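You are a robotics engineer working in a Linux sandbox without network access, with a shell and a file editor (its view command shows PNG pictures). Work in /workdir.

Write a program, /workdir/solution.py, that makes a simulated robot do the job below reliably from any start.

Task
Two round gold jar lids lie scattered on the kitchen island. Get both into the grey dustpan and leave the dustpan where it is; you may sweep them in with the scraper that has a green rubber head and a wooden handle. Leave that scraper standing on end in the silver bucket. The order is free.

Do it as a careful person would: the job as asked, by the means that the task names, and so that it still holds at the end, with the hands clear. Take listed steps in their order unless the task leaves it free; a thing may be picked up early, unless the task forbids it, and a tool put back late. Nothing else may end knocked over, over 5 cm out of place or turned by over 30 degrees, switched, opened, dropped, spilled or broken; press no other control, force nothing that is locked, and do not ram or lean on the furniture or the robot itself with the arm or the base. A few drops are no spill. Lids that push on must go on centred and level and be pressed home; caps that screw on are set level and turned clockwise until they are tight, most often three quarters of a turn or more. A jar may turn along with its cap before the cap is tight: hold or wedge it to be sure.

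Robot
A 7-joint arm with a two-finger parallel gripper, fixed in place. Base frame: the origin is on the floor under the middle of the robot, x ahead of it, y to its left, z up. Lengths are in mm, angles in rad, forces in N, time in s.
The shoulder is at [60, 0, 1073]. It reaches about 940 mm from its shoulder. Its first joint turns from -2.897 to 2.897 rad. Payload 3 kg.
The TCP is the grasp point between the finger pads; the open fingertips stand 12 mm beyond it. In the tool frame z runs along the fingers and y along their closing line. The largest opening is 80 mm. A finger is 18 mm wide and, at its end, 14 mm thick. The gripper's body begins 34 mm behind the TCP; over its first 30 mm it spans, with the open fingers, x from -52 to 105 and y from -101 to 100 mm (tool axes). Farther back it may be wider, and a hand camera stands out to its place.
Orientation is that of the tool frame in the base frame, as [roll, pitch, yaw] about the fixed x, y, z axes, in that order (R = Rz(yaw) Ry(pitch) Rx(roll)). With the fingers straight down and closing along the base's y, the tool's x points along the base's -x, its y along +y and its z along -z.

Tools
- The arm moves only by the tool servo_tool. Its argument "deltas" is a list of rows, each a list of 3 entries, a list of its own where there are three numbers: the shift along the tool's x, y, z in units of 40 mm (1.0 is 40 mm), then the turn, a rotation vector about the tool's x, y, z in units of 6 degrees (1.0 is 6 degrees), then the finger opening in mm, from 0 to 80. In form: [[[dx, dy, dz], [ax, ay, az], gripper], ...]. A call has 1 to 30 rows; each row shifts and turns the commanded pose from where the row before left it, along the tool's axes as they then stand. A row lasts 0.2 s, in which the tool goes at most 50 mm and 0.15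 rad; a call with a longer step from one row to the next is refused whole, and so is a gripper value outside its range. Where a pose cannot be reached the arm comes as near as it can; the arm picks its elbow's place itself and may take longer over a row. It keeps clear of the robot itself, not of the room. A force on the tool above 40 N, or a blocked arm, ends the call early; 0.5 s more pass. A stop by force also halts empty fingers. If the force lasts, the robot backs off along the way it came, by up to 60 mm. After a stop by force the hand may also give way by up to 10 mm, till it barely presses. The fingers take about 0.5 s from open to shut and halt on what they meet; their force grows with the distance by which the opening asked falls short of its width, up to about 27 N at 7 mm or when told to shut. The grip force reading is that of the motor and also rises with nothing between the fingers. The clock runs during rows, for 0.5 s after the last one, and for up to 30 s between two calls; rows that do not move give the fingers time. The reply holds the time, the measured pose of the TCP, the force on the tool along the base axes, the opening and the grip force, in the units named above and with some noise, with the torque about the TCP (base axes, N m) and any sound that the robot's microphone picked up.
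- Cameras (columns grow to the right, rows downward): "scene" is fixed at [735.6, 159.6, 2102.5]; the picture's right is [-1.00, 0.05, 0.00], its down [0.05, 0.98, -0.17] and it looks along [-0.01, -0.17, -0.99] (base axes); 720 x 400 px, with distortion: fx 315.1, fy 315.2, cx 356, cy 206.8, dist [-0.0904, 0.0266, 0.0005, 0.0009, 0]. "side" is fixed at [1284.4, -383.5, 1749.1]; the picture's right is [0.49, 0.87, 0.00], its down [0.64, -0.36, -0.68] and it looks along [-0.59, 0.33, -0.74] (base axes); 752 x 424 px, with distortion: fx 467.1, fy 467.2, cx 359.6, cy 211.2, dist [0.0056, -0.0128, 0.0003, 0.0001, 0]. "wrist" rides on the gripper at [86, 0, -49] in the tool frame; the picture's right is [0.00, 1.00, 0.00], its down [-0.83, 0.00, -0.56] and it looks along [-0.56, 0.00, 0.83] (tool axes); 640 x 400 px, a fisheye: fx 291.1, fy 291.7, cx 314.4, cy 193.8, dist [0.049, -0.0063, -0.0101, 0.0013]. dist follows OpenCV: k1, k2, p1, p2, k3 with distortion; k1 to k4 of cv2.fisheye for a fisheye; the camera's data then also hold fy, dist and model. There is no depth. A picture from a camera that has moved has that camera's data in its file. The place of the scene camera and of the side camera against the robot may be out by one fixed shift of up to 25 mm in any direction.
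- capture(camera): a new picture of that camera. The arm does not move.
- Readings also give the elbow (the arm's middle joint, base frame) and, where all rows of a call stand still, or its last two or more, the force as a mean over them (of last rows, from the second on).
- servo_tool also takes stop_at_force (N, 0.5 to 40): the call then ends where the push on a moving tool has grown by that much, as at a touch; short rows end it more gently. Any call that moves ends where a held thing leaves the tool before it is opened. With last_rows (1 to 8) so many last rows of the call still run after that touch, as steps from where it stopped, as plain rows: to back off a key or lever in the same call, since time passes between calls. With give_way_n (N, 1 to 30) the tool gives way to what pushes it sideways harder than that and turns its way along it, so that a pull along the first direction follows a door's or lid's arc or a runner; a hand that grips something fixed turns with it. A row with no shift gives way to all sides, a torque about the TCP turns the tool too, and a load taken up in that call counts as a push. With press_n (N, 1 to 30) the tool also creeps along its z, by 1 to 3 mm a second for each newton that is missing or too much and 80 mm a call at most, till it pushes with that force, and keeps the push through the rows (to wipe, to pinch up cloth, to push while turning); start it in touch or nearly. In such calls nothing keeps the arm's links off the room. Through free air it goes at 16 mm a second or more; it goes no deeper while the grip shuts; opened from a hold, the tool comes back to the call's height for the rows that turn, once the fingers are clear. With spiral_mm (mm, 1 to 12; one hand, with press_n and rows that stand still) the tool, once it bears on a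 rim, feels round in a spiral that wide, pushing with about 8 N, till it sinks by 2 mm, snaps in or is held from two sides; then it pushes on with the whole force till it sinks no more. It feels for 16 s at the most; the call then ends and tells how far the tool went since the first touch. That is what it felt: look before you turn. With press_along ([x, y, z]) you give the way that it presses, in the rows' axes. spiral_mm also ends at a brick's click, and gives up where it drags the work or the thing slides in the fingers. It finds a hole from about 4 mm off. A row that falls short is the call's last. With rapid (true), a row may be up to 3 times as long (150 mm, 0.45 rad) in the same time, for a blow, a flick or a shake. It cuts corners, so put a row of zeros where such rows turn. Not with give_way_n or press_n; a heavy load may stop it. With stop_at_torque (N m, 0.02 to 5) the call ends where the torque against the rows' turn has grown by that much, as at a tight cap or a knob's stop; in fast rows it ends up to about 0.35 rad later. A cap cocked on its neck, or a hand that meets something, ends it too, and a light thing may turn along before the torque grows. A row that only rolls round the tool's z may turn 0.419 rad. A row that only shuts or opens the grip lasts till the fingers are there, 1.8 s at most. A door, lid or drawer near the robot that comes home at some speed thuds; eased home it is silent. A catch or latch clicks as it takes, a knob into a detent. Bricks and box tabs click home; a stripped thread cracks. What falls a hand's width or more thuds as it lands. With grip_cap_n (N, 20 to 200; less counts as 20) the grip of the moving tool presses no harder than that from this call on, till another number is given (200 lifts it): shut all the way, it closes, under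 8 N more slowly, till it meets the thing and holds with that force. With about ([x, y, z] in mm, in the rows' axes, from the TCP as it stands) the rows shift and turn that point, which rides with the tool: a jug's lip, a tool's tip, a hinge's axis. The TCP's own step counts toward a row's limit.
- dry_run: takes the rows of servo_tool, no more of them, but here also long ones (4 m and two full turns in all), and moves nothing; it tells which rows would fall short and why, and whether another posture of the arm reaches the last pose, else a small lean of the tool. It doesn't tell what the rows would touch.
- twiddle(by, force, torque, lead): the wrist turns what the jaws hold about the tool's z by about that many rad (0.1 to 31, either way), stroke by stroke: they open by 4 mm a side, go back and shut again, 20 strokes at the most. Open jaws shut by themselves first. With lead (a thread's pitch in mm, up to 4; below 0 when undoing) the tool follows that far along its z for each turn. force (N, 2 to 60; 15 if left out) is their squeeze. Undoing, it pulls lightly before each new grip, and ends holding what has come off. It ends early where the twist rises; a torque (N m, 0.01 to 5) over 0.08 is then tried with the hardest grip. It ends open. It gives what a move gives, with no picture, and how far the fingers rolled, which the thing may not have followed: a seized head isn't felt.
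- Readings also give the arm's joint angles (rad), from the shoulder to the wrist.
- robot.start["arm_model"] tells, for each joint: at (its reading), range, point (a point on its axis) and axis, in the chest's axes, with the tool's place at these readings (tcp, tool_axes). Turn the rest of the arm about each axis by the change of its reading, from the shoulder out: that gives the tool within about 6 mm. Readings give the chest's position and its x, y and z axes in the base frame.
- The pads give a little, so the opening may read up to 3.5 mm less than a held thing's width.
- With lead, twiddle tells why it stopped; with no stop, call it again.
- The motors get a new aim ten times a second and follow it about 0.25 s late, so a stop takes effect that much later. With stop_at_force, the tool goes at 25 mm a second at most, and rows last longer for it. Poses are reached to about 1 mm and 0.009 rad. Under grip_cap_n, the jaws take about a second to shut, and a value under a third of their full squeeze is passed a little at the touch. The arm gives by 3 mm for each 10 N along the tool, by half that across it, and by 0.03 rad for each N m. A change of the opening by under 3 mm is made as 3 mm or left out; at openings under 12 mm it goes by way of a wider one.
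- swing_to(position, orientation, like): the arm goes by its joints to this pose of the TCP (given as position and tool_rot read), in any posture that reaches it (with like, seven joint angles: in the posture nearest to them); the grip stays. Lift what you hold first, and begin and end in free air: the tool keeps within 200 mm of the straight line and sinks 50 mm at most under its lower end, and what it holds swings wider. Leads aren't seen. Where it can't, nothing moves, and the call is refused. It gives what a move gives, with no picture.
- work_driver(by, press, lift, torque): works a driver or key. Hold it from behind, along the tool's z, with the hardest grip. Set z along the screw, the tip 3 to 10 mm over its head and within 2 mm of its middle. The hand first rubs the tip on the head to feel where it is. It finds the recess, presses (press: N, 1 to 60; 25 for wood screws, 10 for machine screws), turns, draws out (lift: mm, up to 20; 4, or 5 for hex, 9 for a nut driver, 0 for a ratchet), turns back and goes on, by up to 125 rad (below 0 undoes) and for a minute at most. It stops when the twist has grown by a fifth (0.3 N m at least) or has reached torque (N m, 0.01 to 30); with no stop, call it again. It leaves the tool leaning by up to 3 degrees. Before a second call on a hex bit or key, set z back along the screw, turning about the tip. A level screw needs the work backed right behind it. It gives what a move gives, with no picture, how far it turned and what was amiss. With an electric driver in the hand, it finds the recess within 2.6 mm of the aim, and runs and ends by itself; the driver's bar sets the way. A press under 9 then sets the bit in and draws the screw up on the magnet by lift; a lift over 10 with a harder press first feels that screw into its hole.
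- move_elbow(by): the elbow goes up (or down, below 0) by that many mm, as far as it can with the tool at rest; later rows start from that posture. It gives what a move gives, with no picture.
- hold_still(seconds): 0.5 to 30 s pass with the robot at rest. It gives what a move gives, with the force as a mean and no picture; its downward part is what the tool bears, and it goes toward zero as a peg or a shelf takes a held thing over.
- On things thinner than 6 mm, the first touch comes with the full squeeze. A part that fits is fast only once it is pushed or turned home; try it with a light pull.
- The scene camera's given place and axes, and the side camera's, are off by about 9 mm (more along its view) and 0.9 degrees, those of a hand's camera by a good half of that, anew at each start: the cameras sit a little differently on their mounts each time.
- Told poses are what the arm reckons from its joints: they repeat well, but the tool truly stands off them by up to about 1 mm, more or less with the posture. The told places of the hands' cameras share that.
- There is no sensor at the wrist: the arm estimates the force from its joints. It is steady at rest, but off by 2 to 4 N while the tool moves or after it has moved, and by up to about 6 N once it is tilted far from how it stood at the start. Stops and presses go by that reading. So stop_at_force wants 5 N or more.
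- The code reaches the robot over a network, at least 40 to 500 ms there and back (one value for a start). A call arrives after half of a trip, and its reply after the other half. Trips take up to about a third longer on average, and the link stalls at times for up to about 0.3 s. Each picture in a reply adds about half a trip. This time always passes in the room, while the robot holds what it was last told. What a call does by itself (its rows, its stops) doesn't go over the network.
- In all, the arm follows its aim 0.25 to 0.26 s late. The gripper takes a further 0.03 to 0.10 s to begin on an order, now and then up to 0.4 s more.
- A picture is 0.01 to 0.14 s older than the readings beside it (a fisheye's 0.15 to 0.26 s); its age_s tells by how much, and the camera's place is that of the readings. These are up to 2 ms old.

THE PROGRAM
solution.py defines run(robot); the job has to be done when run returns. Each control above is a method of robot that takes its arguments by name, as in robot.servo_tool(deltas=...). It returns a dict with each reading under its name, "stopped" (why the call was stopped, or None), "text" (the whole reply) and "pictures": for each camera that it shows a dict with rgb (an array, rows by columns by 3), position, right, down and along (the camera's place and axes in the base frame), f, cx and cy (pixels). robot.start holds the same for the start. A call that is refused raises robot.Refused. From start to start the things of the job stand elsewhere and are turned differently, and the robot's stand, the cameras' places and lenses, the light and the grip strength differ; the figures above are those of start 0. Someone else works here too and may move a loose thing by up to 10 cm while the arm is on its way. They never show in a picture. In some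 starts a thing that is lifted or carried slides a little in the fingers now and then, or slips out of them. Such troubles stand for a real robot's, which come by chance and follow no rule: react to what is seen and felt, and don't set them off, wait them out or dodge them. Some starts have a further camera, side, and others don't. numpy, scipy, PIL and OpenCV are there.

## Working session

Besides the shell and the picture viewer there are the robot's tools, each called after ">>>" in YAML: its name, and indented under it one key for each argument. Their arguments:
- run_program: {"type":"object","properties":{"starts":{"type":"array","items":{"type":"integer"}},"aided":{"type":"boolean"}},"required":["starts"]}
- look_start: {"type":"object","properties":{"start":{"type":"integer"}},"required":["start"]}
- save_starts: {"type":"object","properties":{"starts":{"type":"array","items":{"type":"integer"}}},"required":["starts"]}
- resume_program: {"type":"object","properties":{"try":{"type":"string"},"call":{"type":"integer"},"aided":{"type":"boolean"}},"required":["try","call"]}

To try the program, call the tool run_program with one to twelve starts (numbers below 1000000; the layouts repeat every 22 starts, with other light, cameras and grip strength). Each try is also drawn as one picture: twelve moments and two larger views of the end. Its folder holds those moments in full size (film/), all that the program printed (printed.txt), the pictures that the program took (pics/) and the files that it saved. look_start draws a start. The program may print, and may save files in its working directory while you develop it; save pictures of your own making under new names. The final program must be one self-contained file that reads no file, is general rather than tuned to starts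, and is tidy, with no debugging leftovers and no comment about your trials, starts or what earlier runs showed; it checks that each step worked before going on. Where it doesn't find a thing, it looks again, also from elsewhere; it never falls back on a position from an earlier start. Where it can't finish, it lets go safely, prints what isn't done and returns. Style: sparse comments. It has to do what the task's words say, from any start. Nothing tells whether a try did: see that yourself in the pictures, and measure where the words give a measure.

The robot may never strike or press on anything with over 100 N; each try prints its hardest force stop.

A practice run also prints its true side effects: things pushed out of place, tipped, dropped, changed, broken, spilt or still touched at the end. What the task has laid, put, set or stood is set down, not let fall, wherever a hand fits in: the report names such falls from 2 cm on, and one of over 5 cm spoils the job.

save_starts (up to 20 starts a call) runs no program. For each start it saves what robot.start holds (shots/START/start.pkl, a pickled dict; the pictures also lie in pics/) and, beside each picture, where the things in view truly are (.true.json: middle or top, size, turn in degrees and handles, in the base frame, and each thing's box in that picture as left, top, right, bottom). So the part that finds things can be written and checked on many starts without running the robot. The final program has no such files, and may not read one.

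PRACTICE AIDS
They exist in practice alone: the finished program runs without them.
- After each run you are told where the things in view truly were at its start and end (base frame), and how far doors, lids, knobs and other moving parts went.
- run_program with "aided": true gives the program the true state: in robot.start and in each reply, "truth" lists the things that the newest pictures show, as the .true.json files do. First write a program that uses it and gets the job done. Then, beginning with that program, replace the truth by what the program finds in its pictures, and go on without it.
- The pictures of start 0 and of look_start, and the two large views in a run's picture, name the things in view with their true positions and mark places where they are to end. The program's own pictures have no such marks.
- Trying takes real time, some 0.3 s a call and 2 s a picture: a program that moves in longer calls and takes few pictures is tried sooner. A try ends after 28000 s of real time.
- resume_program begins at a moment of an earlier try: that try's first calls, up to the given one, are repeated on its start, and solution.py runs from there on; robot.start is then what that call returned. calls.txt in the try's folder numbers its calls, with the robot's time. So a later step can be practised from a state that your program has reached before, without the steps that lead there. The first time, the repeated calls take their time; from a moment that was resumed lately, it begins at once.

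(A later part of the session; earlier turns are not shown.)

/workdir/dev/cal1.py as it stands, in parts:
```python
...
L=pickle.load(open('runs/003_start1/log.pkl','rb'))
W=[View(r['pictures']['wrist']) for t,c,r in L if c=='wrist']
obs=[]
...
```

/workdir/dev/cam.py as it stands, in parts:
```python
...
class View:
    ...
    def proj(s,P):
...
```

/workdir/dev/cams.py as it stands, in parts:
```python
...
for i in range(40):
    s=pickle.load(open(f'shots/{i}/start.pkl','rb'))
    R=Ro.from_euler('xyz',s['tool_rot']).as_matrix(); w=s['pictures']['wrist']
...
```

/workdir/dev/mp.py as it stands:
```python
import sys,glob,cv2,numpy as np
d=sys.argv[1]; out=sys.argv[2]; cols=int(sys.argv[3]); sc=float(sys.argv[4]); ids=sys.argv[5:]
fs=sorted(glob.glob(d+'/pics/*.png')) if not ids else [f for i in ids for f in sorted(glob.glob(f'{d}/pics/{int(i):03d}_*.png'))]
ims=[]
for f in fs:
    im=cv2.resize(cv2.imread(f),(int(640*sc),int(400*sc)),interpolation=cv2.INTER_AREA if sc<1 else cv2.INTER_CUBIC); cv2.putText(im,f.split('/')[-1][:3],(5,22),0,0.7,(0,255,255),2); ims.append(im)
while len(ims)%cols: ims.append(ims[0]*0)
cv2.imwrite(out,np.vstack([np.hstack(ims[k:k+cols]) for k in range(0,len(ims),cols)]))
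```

>>> run_program:
  starts: [0,1,3,6,7,8,13,17]
  aided: true

```text
start 0: the program ran to its end; ended at 22 s after 27 calls; force stops 0; side effects: none; picture: runs/005_start0/film.png
truly, at the start (base frame, mm): salsa jar lid middle [740.0, 30.0, 922.0], turned 180.0 degrees; dustpan middle [850.0, 318.0, 947.0], turned -90.0 degrees; pesto jar lid middle [830.0, -20.0, 922.0], turned 180.0 degrees; bowl scraper middle [940.0, -101.0, 919.0], turned 180.0 degrees; ice bucket top [780.0, -210.0, 919.0], turned 180.0 degrees
truly, at the end (base frame, mm): salsa jar lid middle [740.0, 30.0, 922.0], turned 180.0 degrees; dustpan middle [850.0, 318.0, 947.0], turned -90.0 degrees; pesto jar lid middle [830.0, -20.0, 922.0], turned 180.0 degrees; bowl scraper middle [940.0, -101.0, 919.0], turned 180.0 degrees; ice bucket top [780.0, -210.0, 919.0], turned 180.0 degrees; ice bucket middle [780.0, -210.0, 1000.0], turned 180.0 degrees; pen middle [1020.0, 80.0, 919.0], turned -105.0 degrees; bag clip middle [816.0, -356.0, 921.0], turned -139.0 degrees; bag clip jaw middle [819.0, -365.0, 920.0], turned to -0.0 degrees (shut 0.0, open 20.0)
truly, parts that move: bag clip jaw turns from 0 (shut) to 20 (open) degrees: -0 at the start, -0 to -0 on the way, -0 at the end
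move t 0.8 p [310.3, -291.5, 1280.3] F [-1.1, 1.7, 1.9] T [-0.07, -0.02, 0.14] gap 80.0 0.0 q [-0.405, -0.553, -0.318, 2.04, -0.166, 1.63, -0.688] el [-40.9, 15.0, 1383.0] stop None []
   err [0.4 0.  0.3] [0. 0. 0.]
refused it found no way there; nothing moved
swing t 3.9 p [659.8, 1.2, 1294.7] F [0.1, -0.3, -0.2] T [0.05, 0.03, 0.05] gap 80.0 0.1 q [-0.07, 0.199, 0.087, 1.232, -0.023, 1.712, 0.014] el [203.0, -3.0, 1365.9] stop None []
    [ True] dq [ 0.07 -0.   -0.09 -0.    0.02 -0.   -0.01] err [-0.2   1.2   0.06] [-0.32  0.   -0.09] dt 3.0999999999999996 span 0.808246571910981
swing t 6.3 p [670.8, -179.2, 1330.5] F [-0.2, 1.3, 0.3] T [0.01, 0.02, -0.04] gap 80.0 0.0 q [-0.251, 0.33, -0.047, 0.97, 0.016, 1.742, -0.012] el [233.0, -48.9, 1345.0] stop None []
    [ True] dq [-0.03  0.    0.05 -0.   -0.02  0.    0.01] err [-0.18 -1.    0.1 ] [-0.1  -0.03  0.17] dt 2.4 span 0.2627787501741402
refused it found no way there; nothing moved
swing t 10.2 p [707.3, 43.8, 1222.8] F [-0.1, 0.2, 0.7] T [0.06, 0.02, 0.07] gap 80.0 0.1 q [0.033, 0.318, 0.045, 1.253, -0.016, 1.573, 0.572] el [236.9, 10.0, 1347.1] stop None []
    [ True] dq [ 0.04  0.   -0.05 -0.    0.02 -0.   -0.  ] err [-0.21 -1.27 -0.4 ] [-0.08  0.04  0.25] dt 3.8999999999999995 span 0.5815562112857917
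refused it found no way there; nothing moved
swing t 13.9 p [780.9, -0.1, 1090.9] F [0.0, 0.5, 0.1] T [-0.04, -0.01, 0.15] gap 80.0 0.0 q [-0.012, 0.686, 0.021, 0.993, -0.012, 1.566, 0.005] el [323.8, -1.8, 1265.0] stop None []
    [ True] dq [ 0.01 -0.   -0.02  0.    0.01 -0.01 -0.  ] err [-0.13 -0.1  -0.13] [ 0.03  0.17 -0.04] dt 3.700000000000001 span 0.5719144058007074
swing t 17.6 p [682.9, -62.9, 1136.1] F [-0.6, -0.7, 1.9] T [0.07, 0.2, -0.01] gap 80.0 0.1 q [-0.134, -0.012, 0.028, 2.065, 0.075, 0.641, -1.728] el [137.9, -7.7, 1389.9] stop None []
    [ True] dq [ 0.03  0.   -0.03 -0.    0.    0.   -0.  ] err [-0.23 -0.4  -0.13] [-0.11 -0.03 -0.01] dt 3.700000000000001 span 1.7336621242908152
swing t 21.4 p [702.6, 0.3, 1153.3] F [-2.9, -1.9, 1.8] T [0.32, -0.03, 0.04] gap 80.0 0.2 q [-0.065, -0.014, 0.065, 2.096, -0.002, 0.459, -3.142] el [137.9, 0.1, 1390.0] stop None []
    [ True] dq [ 0.07  0.   -0.06 -0.    0.    0.    0.  ] err [-0.26  0.3   0.23] [-0.17 -0.06  0.11] dt 3.799999999999997 span 1.4134623344423314

start 1: the program ran to its end; ended at 28 s after 27 calls; force stops 0; side effects: none; picture: runs/005_start1/film.png
truly, at the start (base frame, mm): salsa jar lid middle [670.0, 140.0, 922.0], turned -90.0 degrees; dustpan middle [382.0, 250.0, 947.0], turned 0.0 degrees; pesto jar lid middle [720.0, 230.0, 922.0], turned -90.0 degrees; bowl scraper middle [815.0, 333.0, 919.0], turned -177.0 degrees; napkin pack middle [390.0, 600.0, 997.0], turned -78.0 degrees; napkin holder middle [390.0, 600.0, 981.0], turned -78.0 degrees; bouquet middle [689.0, 592.0, 1227.0], turned -90.0 degrees; pen middle [620.0, 420.0, 919.0], turned -15.0 degrees; flower vase middle [670.0, 590.0, 1025.0], turned -90.0 degrees
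truly, at the end (base frame, mm): salsa jar lid middle [670.0, 140.0, 922.0], turned -90.0 degrees; dustpan middle [382.0, 250.0, 947.0], turned 0.0 degrees; pesto jar lid middle [720.0, 230.0, 922.0], turned -90.0 degrees; bowl scraper middle [815.0, 333.0, 919.0], turned -177.0 degrees; ice bucket middle [910.0, 180.0, 1000.0], turned -90.0 degrees; pen middle [620.0, 420.0, 919.0], turned -15.0 degrees; bouquet middle [689.0, 592.0, 1227.0], turned -90.0 degrees
truly, parts that move: bag clip jaw turns from 0 (shut) to 20 (open) degrees: -0 at the start, -0 to -0 on the way, -0 at the end
.005, 2.004, 0.009] el [107.1, 32.9, 1394.9] stop None []
    [ True] dq [-0.12  0.    0.12 -0.    0.01  0.   -0.01] err [ 0.07 -0.18  0.29] [ 0.09 -0.07 -0.16] dt 2.1 span 0.9088315867811368
swing t 6.0 p [575.5, 152.6, 1294.6] F [-1.4, -2.5, 0.5] T [0.25, -0.16, -0.2] gap 80.0 0.1 q [0.579, -0.035, -0.283, 1.532, -0.009, 1.639, 0.009] el [129.9, 18.0, 1391.9] stop None []
    [ True] dq [-0.29  0.    0.28 -0.    0.01  0.   -0.01] err [ 0.12 -0.4  -0.04] [ 0.03 -0.17 -0.17] dt 2.9 span 0.4953559266896225
refused it found no way there; nothing moved
swing t 10.2 p [698.1, 221.0, 1276.0] F [-0.8, -3.5, -0.6] T [0.32, -0.19, 0.03] gap 80.0 0.0 q [0.319, 0.421, 0.002, 0.981, 0.044, 1.649, -0.44] el [253.8, 64.1, 1328.0] stop None []
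    [ True] dq [ 0. -0. -0.  0. -0. -0. -0.] err [-0.17  0.16  0.67] [ 0.11  0.02 -0.04] dt 4.199999999999999 span 0.5471425416766063
swing t 13.1 p [607.5, 209.4, 1223.8] F [-0.9, -0.6, -0.8] T [0.05, -0.06, -0.1] gap 80.0 0.1 q [0.421, 0.086, -0.059, 1.569, 0.003, 1.489, 0.572] el [161.0, 40.0, 1381.0] stop None []
    [ True] dq [-0.06 -0.    0.06  0.   -0.   -0.    0.  ] err [-0.59 -0.33  0.6 ] [-0.09  0.02  0.1 ] dt 2.9000000000000004 span 1.0168615782235286
swing t 16.3 p [697.7, 186.3, 1139.2] F [0.6, -2.3, -1.4] T [0.13, 0.22, 0.03] gap 80.0 0.0 q [0.311, 0.475, 0.017, 1.206, -0.126, 1.616, -0.658] el [267.0, 67.8, 1316.1] stop None []
    [ True] dq [ 0.01  0.   -0.02 -0.    0.    0.   -0.  ] err [ 0.19  0.09 -0.07] [ 0.29 -0.08  0.04] dt 3.200000000000001 span 1.2335633771435912
swing t 18.8 p [691.5, 187.0, 1090.5] F [-1.8, -1.0, -0.8] T [0.12, -0.12, -0.01] gap 80.0 0.2 q [0.278, 0.405, 0.012, 1.442, -0.002, 1.396, 0.0] el [252.1, 56.0, 1331.1] stop None []
    [ True] dq [ 0.01 -0.   -0.01  0.    0.   -0.   -0.  ] err [ 0.1  -0.45 -0.53] [ 0.15  0.22 -0.02] dt 2.5 span 0.6579590583164456
swing t 22.7 p [615.3, 99.7, 1136.4] F [1.3, 0.1, 0.1] T [-0.23, -0.02, 0.09] gap 80.0 0.2 q [0.147, -0.195, 0.023, 2.272, 0.101, 0.616, -1.763] el [78.9, 4.9, 1399.2] stop None []
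    [ True] dq [ 0.02 -0.   -0.02  0.   -0.01  0.    0.01] err [-0.04  0.03  0.17] [ 0.04 -0.14  0.18] dt 3.8999999999999986 span 1.7505337100188159
swing t 26.7 p [616.9, 165.2, 1153.2] F [-0.3, 0.0, -2.5] T [-0.12, -0.31, 0.14] gap 80.0 0.0 q [0.3, -0.197, -0.01, 2.3, -0.007, 0.442, -3.136] el [78.0, 5.0, 1398.9] stop None []
    [ True] dq [-0.01 -0.    0.01  0.01  0.01 -0.01 -0.01] err [0.44 0.   0.13] [-0.12  0.14  0.03] dt 4.0 span 1.3791511797736615

start 3: the program ran to its end; ended at 28 s after 27 calls; force stops 0; side effects: none; picture: runs/005_start3/film.png
truly, at the start (base frame, mm): salsa jar lid middle [670.0, 140.0, 922.0], turned -90.0 degrees; dustpan middle [382.0, 250.0, 947.0], turned 0.0 degrees; pesto jar lid middle [720.0, 230.0, 922.0], turned -90.0 degrees; bowl scraper middle [801.0, 340.0, 919.0], turned -90.0 degrees; ice bucket top [910.0, 180.0, 919.0], turned -90.0 degrees; near bar stool middle [500.0, -31.0, 541.0], turned 180.0 degrees
truly, at the end (base frame, mm): salsa jar lid middle [670.0, 140.0, 922.0], turned -90.0 degrees; dustpan middle [382.0, 250.0, 947.0], turned 0.0 degrees; pesto jar lid middle [720.0, 230.0, 922.0], turned -90.0 degrees; bowl scraper middle [801.0, 340.0, 919.0], turned -90.0 degrees; ice bucket top [910.0, 180.0, 919.0], turned -90.0 degrees; ice bucket middle [910.0, 180.0, 1000.0], turned -90.0 degrees; pen middle [620.0, 420.0, 919.0], turned -15.0 degrees; bouquet middle [689.0, 592.0, 1227.0], turned -90.0 degrees
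truly, parts that move: bag clip jaw turns from 0 (shut) to 20 (open) degrees: -0 at the start, -0 to -0 on the way, -0 at the end
.003] el [104.0, 34.9, 1395.0] stop None []
    [ True] dq [ 0.03  0.   -0.03 -0.    0.    0.    0.  ] err [-0.03 -0.78 -0.01] [-0.08 -0.21  0.16] dt 2.7 span 0.6631098956837401
swing t 6.9 p [575.2, 153.4, 1294.8] F [0.6, -0.4, -0.9] T [0.15, -0.08, 0.03] gap 80.0 0.0 q [0.435, -0.03, -0.141, 1.527, -0.003, 1.646, 0.005] el [130.1, 20.0, 1391.1] stop None []
    [ True] dq [-0.15 -0.    0.14  0.    0.   -0.   -0.01] err [-0.18  0.4   0.16] [ 0.09  0.03 -0.06] dt 3.0000000000000004 span 0.35992047021613494
refused it found no way there; nothing moved
swing t 10.6 p [685.6, 226.2, 1276.1] F [-0.9, 0.5, 0.3] T [0.04, -0.31, 0.03] gap 80.0 0.1 q [0.33, 0.368, 0.003, 1.059, 0.047, 1.625, -0.447] el [240.9, 62.1, 1337.9] stop None []
    [ True] dq [ 0. -0. -0.  0. -0. -0.  0.] err [-0.34  0.07  0.77] [0.19 0.1  0.22] dt 3.6999999999999993 span 0.46360567026987964
swing t 13.4 p [608.0, 210.3, 1223.8] F [-0.2, 0.3, 0.3] T [0.03, -0.08, 0.18] gap 80.0 0.0 q [0.421, 0.082, -0.058, 1.574, 0.002, 1.48, 0.576] el [161.0, 40.0, 1380.9] stop None []
    [ True] dq [-0.06  0.    0.06 -0.   -0.    0.01  0.  ] err [-0.09  0.57  0.6 ] [-0.08 -0.28  0.05] dt 2.8000000000000007 span 1.0236560361464662
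swing t 16.6 p [697.7, 187.2, 1139.2] F [-0.5, 0.0, -0.1] T [0.01, -0.1, 0.02] gap 80.0 0.1 q [0.311, 0.482, 0.019, 1.197, -0.129, 1.625, -0.66] el [268.0, 69.0, 1315.0] stop None []
    [ True] dq [ 0.01 -0.   -0.02  0.01  0.01 -0.01 -0.  ] err [ 0.19  0.99 -0.07] [0.06 0.2  0.13] dt 3.200000000000001 span 1.2376577803419435
swing t 19.1 p [691.6, 187.8, 1091.2] F [-0.1, 1.2, -0.3] T [-0.03, -0.07, 0.15] gap 80.0 0.1 q [0.281, 0.401, 0.01, 1.445, -0.007, 1.393, 0.002] el [252.1, 56.1, 1330.8] stop None []
    [ True] dq [ 0.01  0.   -0.01 -0.    0.01  0.   -0.  ] err [0.2  0.35 0.17] [-0.16 -0.17  0.19] dt 2.5 span 0.659917713850726
swing t 22.9 p [615.8, 100.8, 1136.5] F [-0.3, 0.3, 0.2] T [-0.01, -0.1, -0.02] gap 80.0 0.0 q [0.148, -0.192, 0.023, 2.267, 0.101, 0.627, -1.758] el [79.9, 4.9, 1399.0] stop None []
    [ True] dq [ 0.02 -0.   -0.02  0.01 -0.01 -0.01  0.01] err [0.46 1.13 0.27] [0.11 0.24 0.07] dt 3.799999999999997 span 1.752284481599559
swing t 26.8 p [616.4, 165.6, 1153.3] F [0.4, -0.4, 0.1] T [0.05, 0.04, 0.05] gap 80.0 0.0 q [0.305, -0.199, -0.016, 2.304, -0.005, 0.435, -3.142] el [77.9, 4.1, 1398.9] stop None []
    [ True] dq [-0.02  0.    0.02  0.    0.01  0.   -0.  ] err [-0.06  0.4   0.23] [-0.07 -0.02  0.2 ] dt 3.900000000000002 span 1.3842839058138474

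start 6: the program ran to its end; ended at 25 s after 27 calls; force stops 0; side effects: none; picture: runs/005_start6/film.png
truly, at the start (base frame, mm): salsa jar lid middle [375.0, 573.0, 922.0], turned -45.0 degrees; dustpan middle [93.0, 447.0, 947.0], turned 45.0 degrees; pesto jar lid middle [346.0, 672.0, 922.0], turned -45.0 degrees; bowl scraper middle [395.0, 897.0, 919.0], turned -148.0 degrees; ice bucket top [516.0, 771.0, 919.0], turned -45.0 degrees; napkin pack middle [-148.0, 700.0, 997.0], turned -33.0 degrees; napkin holder middle [-148.0, 700.0, 981.0], turned -33.0 degrees
truly, at the end (base frame, mm): salsa jar lid middle [375.0, 573.0, 922.0], turned -45.0 degrees; dustpan middle [93.0, 447.0, 947.0], turned 45.0 degrees; pesto jar lid middle [346.0, 672.0, 922.0], turned -45.0 degrees; bowl scraper middle [395.0, 897.0, 919.0], turned -148.0 degrees; ice bucket top [516.0, 771.0, 919.0], turned -45.0 degrees; ice bucket middle [516.0, 771.0, 1000.0], turned -45.0 degrees; pen middle [141.0, 735.0, 919.0], turned 30.0 degrees; bouquet middle [69.0, 906.0, 1227.0], turned -45.0 degrees
truly, parts that move: bag clip jaw turns from 0 (shut) to 20 (open) degrees: -0 at the start, -0 to -0 on the way, -0 at the end
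 80.1 0.1 q [1.168, -0.475, 0.475, 1.951, 0.209, 1.618, 1.607] el [-5.9, -58.0, 1388.0] stop None []
   err [-0.1  0.1 -0.1] [0. 0. 0.]
swing t 3.8 p [95.5, 478.1, 1265.1] F [-1.4, -0.6, 0.5] T [0.15, -0.33, 0.29] gap 80.1 0.0 q [1.255, 0.061, 0.251, 1.449, -0.009, 2.033, 0.01] el [71.1, 100.1, 1383.9] stop None []
    [ True] dq [ 0.24 -0.   -0.25 -0.    0.01  0.   -0.01] err [ 0.19 -0.25 -0.31] [ 0.07  0.18 -0.05] dt 3.0 span 1.6069314884750043
swing t 6.1 p [304.7, 511.9, 1294.8] F [-1.6, 1.6, 0.3] T [-0.25, -0.07, 0.14] gap 80.1 0.2 q [1.031, 0.075, 0.099, 1.396, -0.007, 1.674, 0.002] el [106.9, 94.9, 1381.9] stop None []
    [ True] dq [ 0.09 -0.   -0.1   0.    0.01 -0.01 -0.  ] err [-0.11 -0.37  0.16] [-0.14  0.1   0.15] dt 2.3 span 0.36414845938166107
refused it found no way there; nothing moved
refused it found no way there; nothing moved
swing t 10.5 p [284.5, 574.6, 1222.8] F [0.1, -0.4, 1.1] T [-0.03, 0.27, 0.29] gap 80.1 0.0 q [1.194, 0.187, 0.005, 1.438, -0.003, 1.513, 0.576] el [110.9, 130.0, 1368.1] stop None []
    [ True] dq [ 0.    0.   -0.01 -0.01  0.    0.01 -0.  ] err [-0.13  0.03 -0.4 ] [ 0.15 -0.17 -0.14] dt 4.4 span 0.5711340931924304
swing t 13.6 p [362.1, 625.3, 1138.8] F [-1.3, 0.8, 1.0] T [-0.26, -0.08, 0.21] gap 80.1 0.1 q [1.131, 0.635, 0.049, 0.948, -0.152, 1.716, -0.661] el [164.1, 232.0, 1278.0] stop None []
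    [ True] dq [ 0.03  0.   -0.05 -0.    0.03 -0.   -0.01] err [ 0.1   0.12 -0.47] [ 0.05  0.04 -0.03] dt 3.0999999999999996 span 1.2496800188409767
swing t 16.0 p [357.7, 621.3, 1091.0] F [-0.5, -0.2, 2.0] T [0.05, 0.0, 0.24] gap 80.1 0.0 q [1.127, 0.525, -0.005, 1.253, 0.002, 1.466, 0.005] el [159.0, 208.1, 1305.0] stop None []
    [ True] dq [-0.   -0.    0.01  0.01 -0.   -0.01 -0.01] err [ 0.71 -0.17 -0.03] [-0.19 -0.01 -0.36] dt 2.4000000000000004 span 0.6609457376621177
swing t 19.8 p [371.2, 506.2, 1136.7] F [0.8, 0.7, 1.5] T [-0.15, 0.29, 0.14] gap 80.1 0.0 q [0.984, -0.105, 0.028, 2.171, 0.086, 0.634, -1.742] el [84.9, 42.0, 1396.0] stop None []
    [ True] dq [ 0.03 -0.   -0.03  0.   -0.   -0.01  0.  ] err [0.03 0.   0.47] [-0.23 -0.02  0.05] dt 3.8000000000000007 span 1.7449256111046632
swing t 23.5 p [323.6, 551.0, 1153.2] F [2.5, 0.6, 1.9] T [-0.07, 0.36, 0.36] gap 80.1 0.0 q [1.108, -0.108, 0.016, 2.206, 0.005, 0.442, -3.149] el [80.0, 43.0, 1396.1] stop None []
    [ True] dq [ 0.02 -0.   -0.02  0.   -0.    0.    0.01] err [0.32 0.06 0.13] [ 0.09 -0.07  0.15] dt 3.6999999999999993 span 1.3997828018000482

start 7: the program ran to its end; ended at 32 s after 27 calls; force stops 0; side effects: none; picture: runs/005_start7/film.png
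truly, at the start (base frame, mm): salsa jar lid middle [670.0, 90.0, 922.0], turned -90.0 degrees; dustpan middle [302.0, 320.0, 947.0], turned -1.0 degrees; pesto jar lid middle [720.0, 180.0, 922.0], turned -90.0 degrees; bowl scraper middle [914.0, 326.0, 919.0], turned -178.0 degrees; ice bucket top [910.0, 130.0, 919.0], turned -90.0 degrees; napkin pack middle [390.0, 550.0, 997.0], turned -78.0 degrees; napkin holder middle [390.0, 550.0, 981.0], turned -78.0 degrees
truly, at the end (base frame, mm): salsa jar lid middle [670.0, 90.0, 922.0], turned -90.0 degrees; dustpan middle [302.0, 320.0, 947.0], turned -1.0 degrees; pesto jar lid middle [720.0, 180.0, 922.0], turned -90.0 degrees; bowl scraper middle [914.0, 326.0, 919.0], turned -178.0 degrees; ice bucket top [910.0, 130.0, 919.0], turned -90.0 degrees; ice bucket middle [910.0, 130.0, 1000.0], turned -90.0 degrees; pen middle [620.0, 370.0, 919.0], turned -15.0 degrees; bouquet middle [689.0, 542.0, 1227.0], turned -90.0 degrees; flower vase middle [670.0, 540.0, 1025.0], turned -90.0 degrees
truly, parts that move: bag clip jaw turns from 0 (shut) to 20 (open) degrees: -0 at the start, -0 to -0 on the way, -0 at the end
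] T [-0.31, 0.25, -0.01] gap 80.0 0.1 q [0.819, -0.583, 0.094, 2.091, 0.052, 1.634, 0.904] el [-18.1, -72.3, 1381.7] stop None []
   err [-0.3  0.   0.1] [0. 0. 0.]
swing t 3.1 p [321.0, 345.0, 1265.5] F [1.2, 0.2, -0.4] T [-0.34, 0.13, 0.08] gap 80.0 0.0 q [0.927, -0.099, -0.002, 1.639, -0.002, 2.0, 0.002] el [90.1, 40.0, 1395.9] stop None []
    [ True] dq [-0.  0.  0. -0.  0.  0. -0.] err [ 0.04 -0.07  0.09] [-0.02 -0.22 -0.02] dt 2.2 span 0.9036607139230058
swing t 7.5 p [572.9, 113.3, 1294.6] F [-0.5, 1.8, 0.4] T [-0.28, 0.01, 0.0] gap 80.0 0.1 q [0.328, -0.072, -0.105, 1.576, -0.007, 1.639, 0.005] el [119.1, 10.9, 1393.8] stop None []
    [ True] dq [-0.11 -0.    0.11  0.    0.01 -0.   -0.  ] err [-0.1   1.08 -0.04] [0.01 0.12 0.19] dt 4.4 span 0.7110484930747469
refused it found no way there; nothing moved
refused it found no way there; nothing moved
swing t 14.8 p [609.3, 166.4, 1223.2] F [0.4, -0.1, 0.6] T [-0.08, 0.25, 0.01] gap 80.0 0.0 q [0.353, 0.042, -0.061, 1.625, 0.003, 1.475, 0.576] el [151.9, 27.9, 1385.0] stop None []
    [ True] dq [-0.06  0.    0.06 -0.   -0.   -0.    0.  ] err [-0.48  0.    0.  ] [ 0.03 -0.01  0.12] dt 7.300000000000001 span 0.5737143625806733
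swing t 18.5 p [697.2, 135.9, 1139.4] F [-0.2, 1.9, -0.1] T [-0.41, -0.14, 0.02] gap 80.0 0.1 q [0.251, 0.424, -0.002, 1.283, -0.126, 1.593, -0.658] el [259.0, 51.0, 1327.0] stop None []
    [ True] dq [-0. -0.  0.  0.  0. -0.  0.] err [-0.04 -0.51  0.13] [-0.16  0.17 -0.05] dt 3.6999999999999993 span 1.233610556299992
swing t 21.3 p [690.9, 137.6, 1090.9] F [1.2, 1.1, 0.2] T [-0.3, 0.08, 0.09] gap 80.0 0.0 q [0.211, 0.358, 0.003, 1.511, 0.0, 1.374, 0.002] el [243.9, 40.0, 1339.8] stop None []
    [ True] dq [ 0. -0. -0.  0.  0. -0. -0.] err [-0.34 -0.48 -0.13] [ 0.08  0.08 -0.17] dt 2.8000000000000007 span 0.6582227384702046
swing t 25.6 p [608.9, 55.8, 1136.5] F [0.8, 0.1, -0.1] T [0.01, 0.06, -0.09] gap 80.0 0.0 q [0.108, -0.232, -0.014, 2.309, 0.082, 0.621, -1.749] el [67.9, 0.0, 1400.0] stop None []
    [ True] dq [-0.01 -0.    0.01  0.    0.01 -0.   -0.  ] err [-0.06 -0.31  0.27] [-0.13  0.05 -0.03] dt 4.300000000000001 span 1.755970959435607
swing t 30.3 p [614.6, 121.4, 1153.7] F [0.7, -0.9, -3.2] T [-0.06, -0.39, -0.14] gap 80.0 0.0 q [0.243, -0.236, -0.026, 2.339, -0.012, 0.443, -3.133] el [67.1, -1.1, 1400.1] stop None []
    [ True] dq [-0.03 -0.    0.03  0.    0.01 -0.01 -0.01] err [-0.27  0.02  0.63] [-0.09  0.27 -0.04] dt 4.699999999999999 span 1.3924864155180838

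start 8: the program ran to its end; ended at 25 s after 27 calls; force stops 0; side effects: none; picture: runs/005_start8/film.png
truly, at the start (base frame, mm): salsa jar lid middle [740.0, 30.0, 922.0], turned 180.0 degrees; dustpan middle [850.0, 318.0, 947.0], turned -90.0 degrees; pesto jar lid middle [830.0, -20.0, 922.0], turned 180.0 degrees; bowl scraper middle [920.0, -10.0, 919.0], turned -91.0 degrees; ice bucket top [780.0, -210.0, 919.0], turned 180.0 degrees; far bar stool middle [569.0, -340.0, 541.0], turned 90.0 degrees
truly, at the end (base frame, mm): salsa jar lid middle [740.0, 30.0, 922.0], turned 180.0 degrees; dustpan middle [850.0, 318.0, 947.0], turned -90.0 degrees; pesto jar lid middle [830.0, -20.0, 922.0], turned 180.0 degrees; bowl scraper middle [920.0, -10.0, 919.0], turned -91.0 degrees; ice bucket top [780.0, -210.0, 919.0], turned 180.0 degrees; ice bucket middle [780.0, -210.0, 1000.0], turned 180.0 degrees; pen middle [1020.0, 80.0, 919.0], turned -105.0 degrees; bag clip middle [816.0, -356.0, 921.0], turned -139.0 degrees; bag clip jaw middle [819.0, -365.0, 920.0], turned to -0.0 degrees (shut 0.0, open 20.0)
truly, parts that move: bag clip jaw turns from 0 (shut) to 20 (open) degrees: -0 at the start, -0 to -0 on the way, -0 at the end
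move t 1.3 p [360.5, -325.5, 1280.3] F [-0.6, -1.4, -2.9] T [0.13, -0.02, -0.01] gap 79.9 0.0 q [-0.161, -0.407, -0.513, 1.89, -0.195, 1.607, -0.646] el [-3.8, -31.0, 1391.9] stop None []
   err [0.9 0.4 0.3] [0. 0. 0.]
refused it found no way there; nothing moved
swing t 4.6 p [660.0, 0.7, 1294.9] F [-1.8, 0.6, -0.9] T [0.0, -0.14, -0.02] gap 79.9 0.1 q [0.01, 0.201, -0.009, 1.23, -0.005, 1.714, 0.0] el [204.0, 1.0, 1366.0] stop None []
    [ True] dq [-0.01 -0.    0.01  0.    0.01 -0.    0.  ] err [0.   0.7  0.26] [-0.38  0.11 -0.02] dt 3.3 span 0.6576854879669751
swing t 7.7 p [670.7, -179.0, 1330.6] F [-0.7, -0.7, -1.6] T [0.04, -0.05, -0.08] gap 79.9 0.2 q [-0.272, 0.332, -0.023, 0.965, 0.014, 1.745, -0.005] el [233.9, -50.1, 1345.0] stop None []
    [ True] dq [-0.01 -0.    0.02  0.   -0.01 -0.    0.01] err [-0.28 -0.8   0.2 ] [ 0.32 -0.03 -0.01] dt 3.1000000000000005 span 0.2933698839023963
refused it found no way there; nothing moved
swing t 11.5 p [707.2, 46.5, 1223.1] F [-0.7, 1.3, -1.3] T [-0.07, -0.12, -0.08] gap 79.9 0.1 q [0.016, 0.318, 0.07, 1.253, -0.019, 1.573, 0.581] el [237.1, 9.0, 1347.0] stop None []
    [ True] dq [ 0.05  0.   -0.07 -0.    0.02 -0.   -0.01] err [-0.31  1.43 -0.1 ] [0.13 0.06 0.08] dt 3.8 span 0.5745460223527904
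refused it found no way there; nothing moved
swing t 15.0 p [780.8, -0.2, 1091.7] F [-0.8, 0.4, -0.5] T [-0.1, -0.13, -0.15] gap 79.9 0.1 q [-0.021, 0.681, 0.035, 1.0, -0.021, 1.56, 0.009] el [322.8, -3.1, 1266.1] stop None []
    [ True] dq [ 0.02  0.   -0.03 -0.    0.02  0.   -0.01] err [-0.23 -0.2   0.67] [0.09 0.   0.02] dt 3.5 span 0.5809162232210885
swing t 19.0 p [682.7, -62.8, 1136.8] F [-1.1, 1.1, -1.5] T [-0.03, -0.08, -0.23] gap 79.9 0.2 q [-0.131, -0.014, 0.023, 2.066, 0.077, 0.641, -1.733] el [138.0, -7.9, 1390.1] stop None []
    [ True] dq [ 0.02  0.   -0.02 -0.    0.    0.    0.  ] err [-0.43 -0.3   0.57] [-0.17 -0.09  0.22] dt 4.0 span 1.7378592653590474
swing t 23.3 p [702.8, -0.3, 1153.3] F [-3.7, 0.9, -1.8] T [-0.01, -0.35, -0.19] gap 79.9 0.1 q [-0.061, -0.014, 0.061, 2.096, -0.002, 0.461, -3.14] el [137.9, 0.0, 1389.8] stop None []
    [ True] dq [ 0.06  0.   -0.06 -0.    0.   -0.   -0.  ] err [-0.06 -0.3   0.23] [-0.08  0.06 -0.11] dt 4.300000000000001 span 1.4087263550191995

start 13: the program ran to its end; ended at 25 s after 27 calls; force stops 0; side effects: none; picture: runs/005_start13/film.png
truly, at the start (base frame, mm): salsa jar lid middle [670.0, 140.0, 922.0], turned -90.0 degrees; dustpan middle [382.0, 250.0, 947.0], turned 0.0 degrees; pesto jar lid middle [720.0, 230.0, 922.0], turned -90.0 degrees; bowl scraper middle [760.0, 321.0, 919.0], turned -175.0 degrees; pen middle [620.0, 420.0, 919.0], turned -15.0 degrees; bouquet middle [689.0, 592.0, 1227.0], turned -90.0 degrees; napkin pack middle [390.0, 600.0, 997.0], turned -78.0 degrees; flower vase middle [670.0, 590.0, 1025.0], turned -90.0 degrees; napkin holder middle [390.0, 600.0, 981.0], turned -78.0 degrees
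truly, at the end (base frame, mm): salsa jar lid middle [670.0, 140.0, 922.0], turned -90.0 degrees; dustpan middle [382.0, 250.0, 947.0], turned 0.0 degrees; pesto jar lid middle [720.0, 230.0, 922.0], turned -90.0 degrees; bowl scraper middle [760.0, 321.0, 919.0], turned -175.0 degrees; ice bucket middle [910.0, 180.0, 1000.0], turned -90.0 degrees; pen middle [620.0, 420.0, 919.0], turned -15.0 degrees; bouquet middle [689.0, 592.0, 1227.0], turned -90.0 degrees
truly, parts that move: bag clip jaw turns from 0 (shut) to 20 (open) degrees: -0 at the start, -0 to -0 on the way, -0 at the end
 []
    [ True] dq [ 0.06  0.   -0.06 -0.    0.   -0.    0.01] err [-0.53  0.32 -0.21] [-0.14  0.04  0.35] dt 1.5999999999999999 span 0.5429376883477579
swing t 5.0 p [576.3, 152.3, 1294.7] F [0.5, 1.9, 0.6] T [-0.17, 0.08, -0.01] gap 80.0 0.0 q [0.407, -0.026, -0.117, 1.522, -0.002, 1.649, 0.005] el [130.7, 19.9, 1391.1] stop None []
    [ True] dq [-0.12 -0.01  0.12  0.01  0.   -0.01 -0.  ] err [ 0.92 -0.7   0.06] [ 0.02  0.25 -0.29] dt 2.2 span 0.36360751149068826
refused it found no way there; nothing moved
swing t 8.4 p [645.1, 206.9, 1275.6] F [-0.5, 1.5, 0.0] T [-0.2, -0.19, 0.06] gap 80.0 0.0 q [0.4, 0.171, -0.087, 1.346, 0.061, 1.534, -0.464] el [187.0, 46.0, 1369.9] stop None []
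    [ True] dq [-0.07  0.    0.09 -0.   -0.02  0.    0.01] err [ 0.19 -0.26  0.27] [ 0.1  -0.15  0.03] dt 3.4000000000000004 span 0.4584214963444299
swing t 11.2 p [608.2, 209.7, 1222.9] F [0.5, -0.6, 0.4] T [0.16, 0.11, 0.05] gap 80.0 0.0 q [0.466, 0.087, -0.105, 1.571, 0.007, 1.485, 0.572] el [160.9, 41.1, 1380.9] stop None []
    [ True] dq [-0.1  -0.    0.1  -0.   -0.01  0.    0.  ] err [ 0.11 -0.03 -0.3 ] [-0.15  0.03 -0.01] dt 2.799999999999999 span 1.0409382584383275
swing t 14.3 p [697.8, 186.2, 1139.8] F [0.6, 0.8, -0.2] T [-0.11, 0.01, 0.06] gap 80.0 0.1 q [0.29, 0.482, 0.047, 1.194, -0.145, 1.628, -0.656] el [269.1, 67.0, 1315.0] stop None []
    [ True] dq [ 0.03 -0.   -0.05  0.01  0.02 -0.01 -0.01] err [ 0.29 -0.01  0.53] [-0.09  0.17  0.27] dt 3.1000000000000014 span 1.2334491093213282
swing t 16.6 p [691.2, 187.3, 1090.5] F [0.1, 0.2, -0.2] T [-0.02, -0.04, 0.1] gap 80.0 0.1 q [0.3, 0.405, -0.016, 1.442, 0.009, 1.398, -0.003] el [252.0, 57.8, 1331.0] stop None []
    [ True] dq [-0.01 -0.    0.02  0.   -0.01 -0.    0.  ] err [-0.2  -0.15 -0.53] [ 0.04  0.19 -0.12] dt 2.3000000000000007 span 0.6561039328643786
swing t 20.4 p [615.3, 99.8, 1136.2] F [-0.2, 0.9, 1.6] T [0.05, -0.01, -0.01] gap 80.0 0.1 q [0.171, -0.195, -0.002, 2.272, 0.094, 0.618, -1.752] el [78.9, 3.0, 1398.9] stop None []
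    [ True] dq [-0.    0.    0.    0.   -0.01  0.    0.  ] err [-0.04  0.13 -0.03] [ 0.23  0.03 -0.05] dt 3.799999999999997 span 1.7468850131169227
swing t 24.2 p [617.0, 165.6, 1153.1] F [0.0, 1.7, -0.2] T [-0.16, -0.17, -0.02] gap 80.0 0.1 q [0.326, -0.197, -0.037, 2.3, -0.016, 0.44, -3.133] el [78.9, 3.0, 1398.9] stop None []
    [ True] dq [-0.04 -0.    0.04  0.    0.02 -0.   -0.01] err [0.54 0.4  0.03] [-0.12  0.14  0.2 ] dt 3.8000000000000007 span 1.3894881751938566

start 17: the program ran to its end; ended at 26 s after 27 calls; force stops 0; side effects: none; picture: runs/005_start17/film.png
truly, at the start (base frame, mm): salsa jar lid middle [740.0, 30.0, 922.0], turned -180.0 degrees; dustpan middle [850.0, 318.0, 947.0], turned -90.0 degrees; pesto jar lid middle [830.0, -20.0, 922.0], turned -180.0 degrees; bowl scraper middle [940.0, -101.0, 919.0], turned -180.0 degrees; ice bucket top [780.0, -210.0, 919.0], turned -180.0 degrees; ice bucket middle [780.0, -210.0, 1000.0], turned -180.0 degrees; near bar stool middle [569.0, 200.0, 541.0], turned 90.0 degrees
truly, at the end (base frame, mm): salsa jar lid middle [740.0, 30.0, 922.0], turned -180.0 degrees; dustpan middle [850.0, 318.0, 947.0], turned -90.0 degrees; pesto jar lid middle [830.0, -20.0, 922.0], turned -180.0 degrees; bowl scraper middle [940.0, -101.0, 919.0], turned -180.0 degrees; ice bucket top [780.0, -210.0, 919.0], turned -180.0 degrees; ice bucket middle [780.0, -210.0, 1000.0], turned -180.0 degrees; pen middle [1020.0, 80.0, 919.0], turned -105.0 degrees; bag clip middle [816.0, -355.0, 921.0], turned -139.0 degrees; bag clip jaw middle [819.0, -364.0, 920.0], turned to -0.0 degrees (shut 0.0, open 20.0)
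truly, parts that move: bag clip jaw turns from 0 (shut) to 20 (open) degrees: -0 at the start, -0 to -0 on the way, -0 at the end
move t 1.1 p [520.1, 58.3, 1280.0] F [0.0, 1.1, -1.1] T [-0.18, 0.07, -0.04] gap 80.0 0.1 q [0.075, -0.278, 0.042, 1.834, 0.012, 1.585, 0.115] el [52.1, 3.0, 1399.0] stop None []
   err [-0.1  0.3  0. ] [0. 0. 0.]
refused it found no way there; nothing moved
swing t 4.3 p [659.7, -0.6, 1295.2] F [-0.1, 0.1, -1.1] T [-0.04, 0.09, 0.02] gap 80.0 0.1 q [0.014, 0.199, -0.019, 1.229, 0.005, 1.714, -0.003] el [203.9, 0.0, 1366.0] stop None []
    [ True] dq [-0.01  0.    0.02  0.   -0.01 -0.    0.  ] err [-0.3  -0.6   0.56] [0.09 0.11 0.03] dt 3.1999999999999997 span 0.6028147597781461
swing t 7.8 p [671.2, -177.9, 1330.0] F [-0.6, 0.2, 1.0] T [-0.05, 0.01, -0.03] gap 80.0 0.0 q [-0.284, 0.326, 0.002, 0.977, -0.002, 1.737, -0.002] el [232.0, -50.1, 1346.1] stop None []
    [ True] dq [ 0.    0.   -0.   -0.01  0.    0.01  0.  ] err [ 0.22  0.3  -0.4 ] [ 0.02 -0.06  0.13] dt 3.5 span 0.29773993577572166
refused it found no way there; nothing moved
swing t 12.4 p [707.5, 44.1, 1223.7] F [-0.7, -1.2, -0.8] T [0.06, 0.04, 0.06] gap 80.0 0.1 q [0.056, 0.318, 0.014, 1.25, -0.003, 1.574, 0.572] el [236.8, 11.0, 1346.9] stop None []
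    [ True] dq [ 0.01  0.   -0.01  0.    0.   -0.   -0.  ] err [-0.01 -0.97  0.5 ] [ 0.08  0.08 -0.15] dt 4.6000000000000005 span 0.5713906940651322
refused it found no way there; nothing moved
swing t 15.8 p [781.0, -1.6, 1090.9] F [-0.6, -1.0, -1.3] T [0.05, 0.0, 0.05] gap 80.0 0.0 q [-0.033, 0.688, 0.054, 0.991, -0.033, 1.566, 0.01] el [323.9, -4.0, 1264.9] stop None []
    [ True] dq [ 0.03 -0.   -0.05  0.01  0.03 -0.   -0.01] err [-0.03 -1.6  -0.13] [-0.03  0.17  0.09] dt 3.4000000000000004 span 0.5720129385634136
swing t 20.5 p [683.5, -62.1, 1136.4] F [0.5, -0.8, -1.4] T [0.13, -0.01, 0.11] gap 80.0 0.0 q [-0.126, -0.01, 0.019, 2.063, 0.084, 0.642, -1.733] el [139.1, -7.9, 1390.1] stop None []
    [ True] dq [ 0.02 -0.   -0.02  0.   -0.01  0.    0.  ] err [0.37 0.4  0.17] [ 0.17 -0.03  0.05] dt 4.699999999999999 span 1.7387598531944652
swing t 24.9 p [703.1, 0.8, 1153.0] F [-1.1, -0.3, -1.0] T [-0.03, -0.06, 0.04] gap 80.0 0.0 q [-0.058, -0.012, 0.059, 2.094, -0.009, 0.461, -3.133] el [137.9, -0.1, 1390.2] stop None []
    [ True] dq [ 0.06 -0.   -0.06  0.    0.01 -0.   -0.01] err [ 0.24  0.8  -0.07] [-0.17  0.06 -0.12] dt 4.399999999999999 span 1.4088713845828678
```

```bash
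cd /workdir; cat > dev/col.py <<'E'
import sys; sys.path.insert(0,'dev')
from cam import *
import pickle,json,glob
import matplotlib
E
python3 -c "import matplotlib; print(matplotlib.__version__)"; cat > dev/col.py <<'E'
import sys; sys.path.insert(0,'dev')
from cam import *
import pickle,json,glob
rows={k:[] for k in ('white','table','gold','green','wood')}
for i in range(40):
    s=pickle.load(open(f'shots/{i}/start.pkl','rb'))
    for cam in ('scene','side','wrist'):
        T={t['name']:t for t in json.load(open(f'shots/{i}/pics/000_{cam}.true.json'))['things']}
        im=cv2.GaussianBlur(s['pictures'][cam]['rgb'].astype(np.float32),(0,0),0.8)+4
        g=im.mean(2); px=im[(g>np.percentile(g,55))&(im.max(2)<245)]; wb=np.median(px/px[:,1:2],0)
        n=im/wb
        def at(x,y):
            x,y=int(round(x)),int(round(y))
            if 0<=y<im.shape[0] and 0<=x<im.shape[1]: c=n[y,x]; return [np.log(c[0]/c[1]),np.log(c[2]/c[1]),c[1],np.percentile(g,75),i,'scene side wrist'.split().index(cam)]
        rows['white'].append([*np.log(wb[[0,2]]),0,0,i,0])
        for nme in ('salsa jar lid','pesto jar lid'):
            if nme in T and 'box' in T[nme]:
                b=T[nme]['box']; c=at((b[0]+b[2])/2,(b[1]+b[3])/2)
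                if c: rows['gold'].append(c)
        if 'bowl scraper' in T and 'salsa jar lid' in T and 'box' in T['salsa jar lid']:
            v=View(s['pictures'][cam]); b=T['salsa jar lid']['box']; off=np.array([(b[0]+b[2])/2,(b[1]+b[3])/2])-v.proj(T['salsa jar lid']['centre'])
            t=T['bowl scraper']; y=np.radians(t['yaw']); d=np.array([np.cos(y),np.sin(y),0]); nn=np.array([-d[1],d[0],0])
            for k,P in (('green',t['centre']+100*d),('wood',t['centre']+0*d),('table',t['centre']+45*nn-20*d)):
                c=at(*(v.proj(P+[0,0,3])+off))
                if c: rows[k].append(c)
for k,r in rows.items():
    r=np.array(r)
    for c in range(3):
        q=r[r[:,5]==c]
        if len(q): print(k,c,len(q),'r/g',np.percentile(q[:,0],[0,10,50,90,100]),'b/g',np.percentile(q[:,1],[0,10,50,90,100]),'g/ref',np.percentile(q[:,2]/(q[:,3]+1e-9),[0,10,50,90,100]) if k!='white' else '')
E
python3 dev/col.py;  python3 dev/mp.py runs/005_start8 dev/m1.png 3 1
```

```text
white 0 120 r/g [-0.07 -0.03  0.01  0.04  0.09] b/g [-0.13 -0.1  -0.06 -0.02  0.02] g/ref 
table 0 40 r/g [-0.02 -0.01  0.    0.01  0.02] b/g [-0.02 -0.02 -0.01  0.    0.01] g/ref [0.88 0.93 1.   1.08 1.11]
table 1 40 r/g [-0.16 -0.03  0.    0.02  0.06] b/g [-0.69 -0.02 -0.01  0.05  0.25] g/ref [0.03 0.14 0.94 1.04 1.09]
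table 2 40 r/g [-0.03 -0.02  0.    0.02  0.03] b/g [-0.04 -0.02 -0.01  0.05  0.07] g/ref [0.26 0.51 0.93 1.08 2.03]
gold 0 80 r/g [0.15 0.16 0.17 0.19 0.2 ] b/g [-0.66 -0.63 -0.6  -0.58 -0.56] g/ref [0.47 0.51 0.57 0.61 0.65]
gold 1 80 r/g [0.1  0.15 0.16 0.17 0.2 ] b/g [-0.72 -0.61 -0.57 -0.54 -0.26] g/ref [0.48 0.55 0.68 0.78 0.9 ]
gold 2 78 r/g [0.04 0.14 0.17 0.19 0.23] b/g [-0.79 -0.65 -0.61 -0.55 -0.02] g/ref [0.31 0.45 0.51 0.65 1.05]
green 0 40 r/g [-0.37 -0.36 -0.34 -0.33 -0.32] b/g [-0.39 -0.38 -0.36 -0.34 -0.34] g/ref [0.57 0.59 0.63 0.69 0.72]
green 1 40 r/g [-0.36 -0.35 -0.34 -0.3  -0.02] b/g [-0.37 -0.36 -0.34 -0.31  0.07] g/ref [0.04 0.56 0.65 0.69 0.7 ]
green 2 40 r/g [-0.37 -0.36 -0.34 -0.08 -0.  ] b/g [-0.39 -0.39 -0.36 -0.04  0.07] g/ref [0.32 0.53 0.63 0.77 0.82]
wood 0 40 r/g [0.13 0.16 0.21 0.22 0.23] b/g [-0.38 -0.36 -0.33 -0.24 -0.18] g/ref [0.56 0.58 0.66 0.78 0.86]
wood 1 40 r/g [-0.03  0.13  0.22  0.23  0.24] b/g [-0.4  -0.38 -0.36 -0.11  0.05] g/ref [0.3  0.53 0.65 0.71 0.82]
wood 2 40 r/g [-0.03 -0.01  0.21  0.23  0.24] b/g [-0.41 -0.38 -0.31  0.04  0.07] g/ref [0.28 0.53 0.64 0.82 1.81]Traceback (most recent call last):
  File "<string>", line 1, in <module>
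    import matplotlib; print(matplotlib.__version__)
    ^^^^^^^^^^^^^^^^^
ModuleNotFoundError: No module named 'matplotlib'
```

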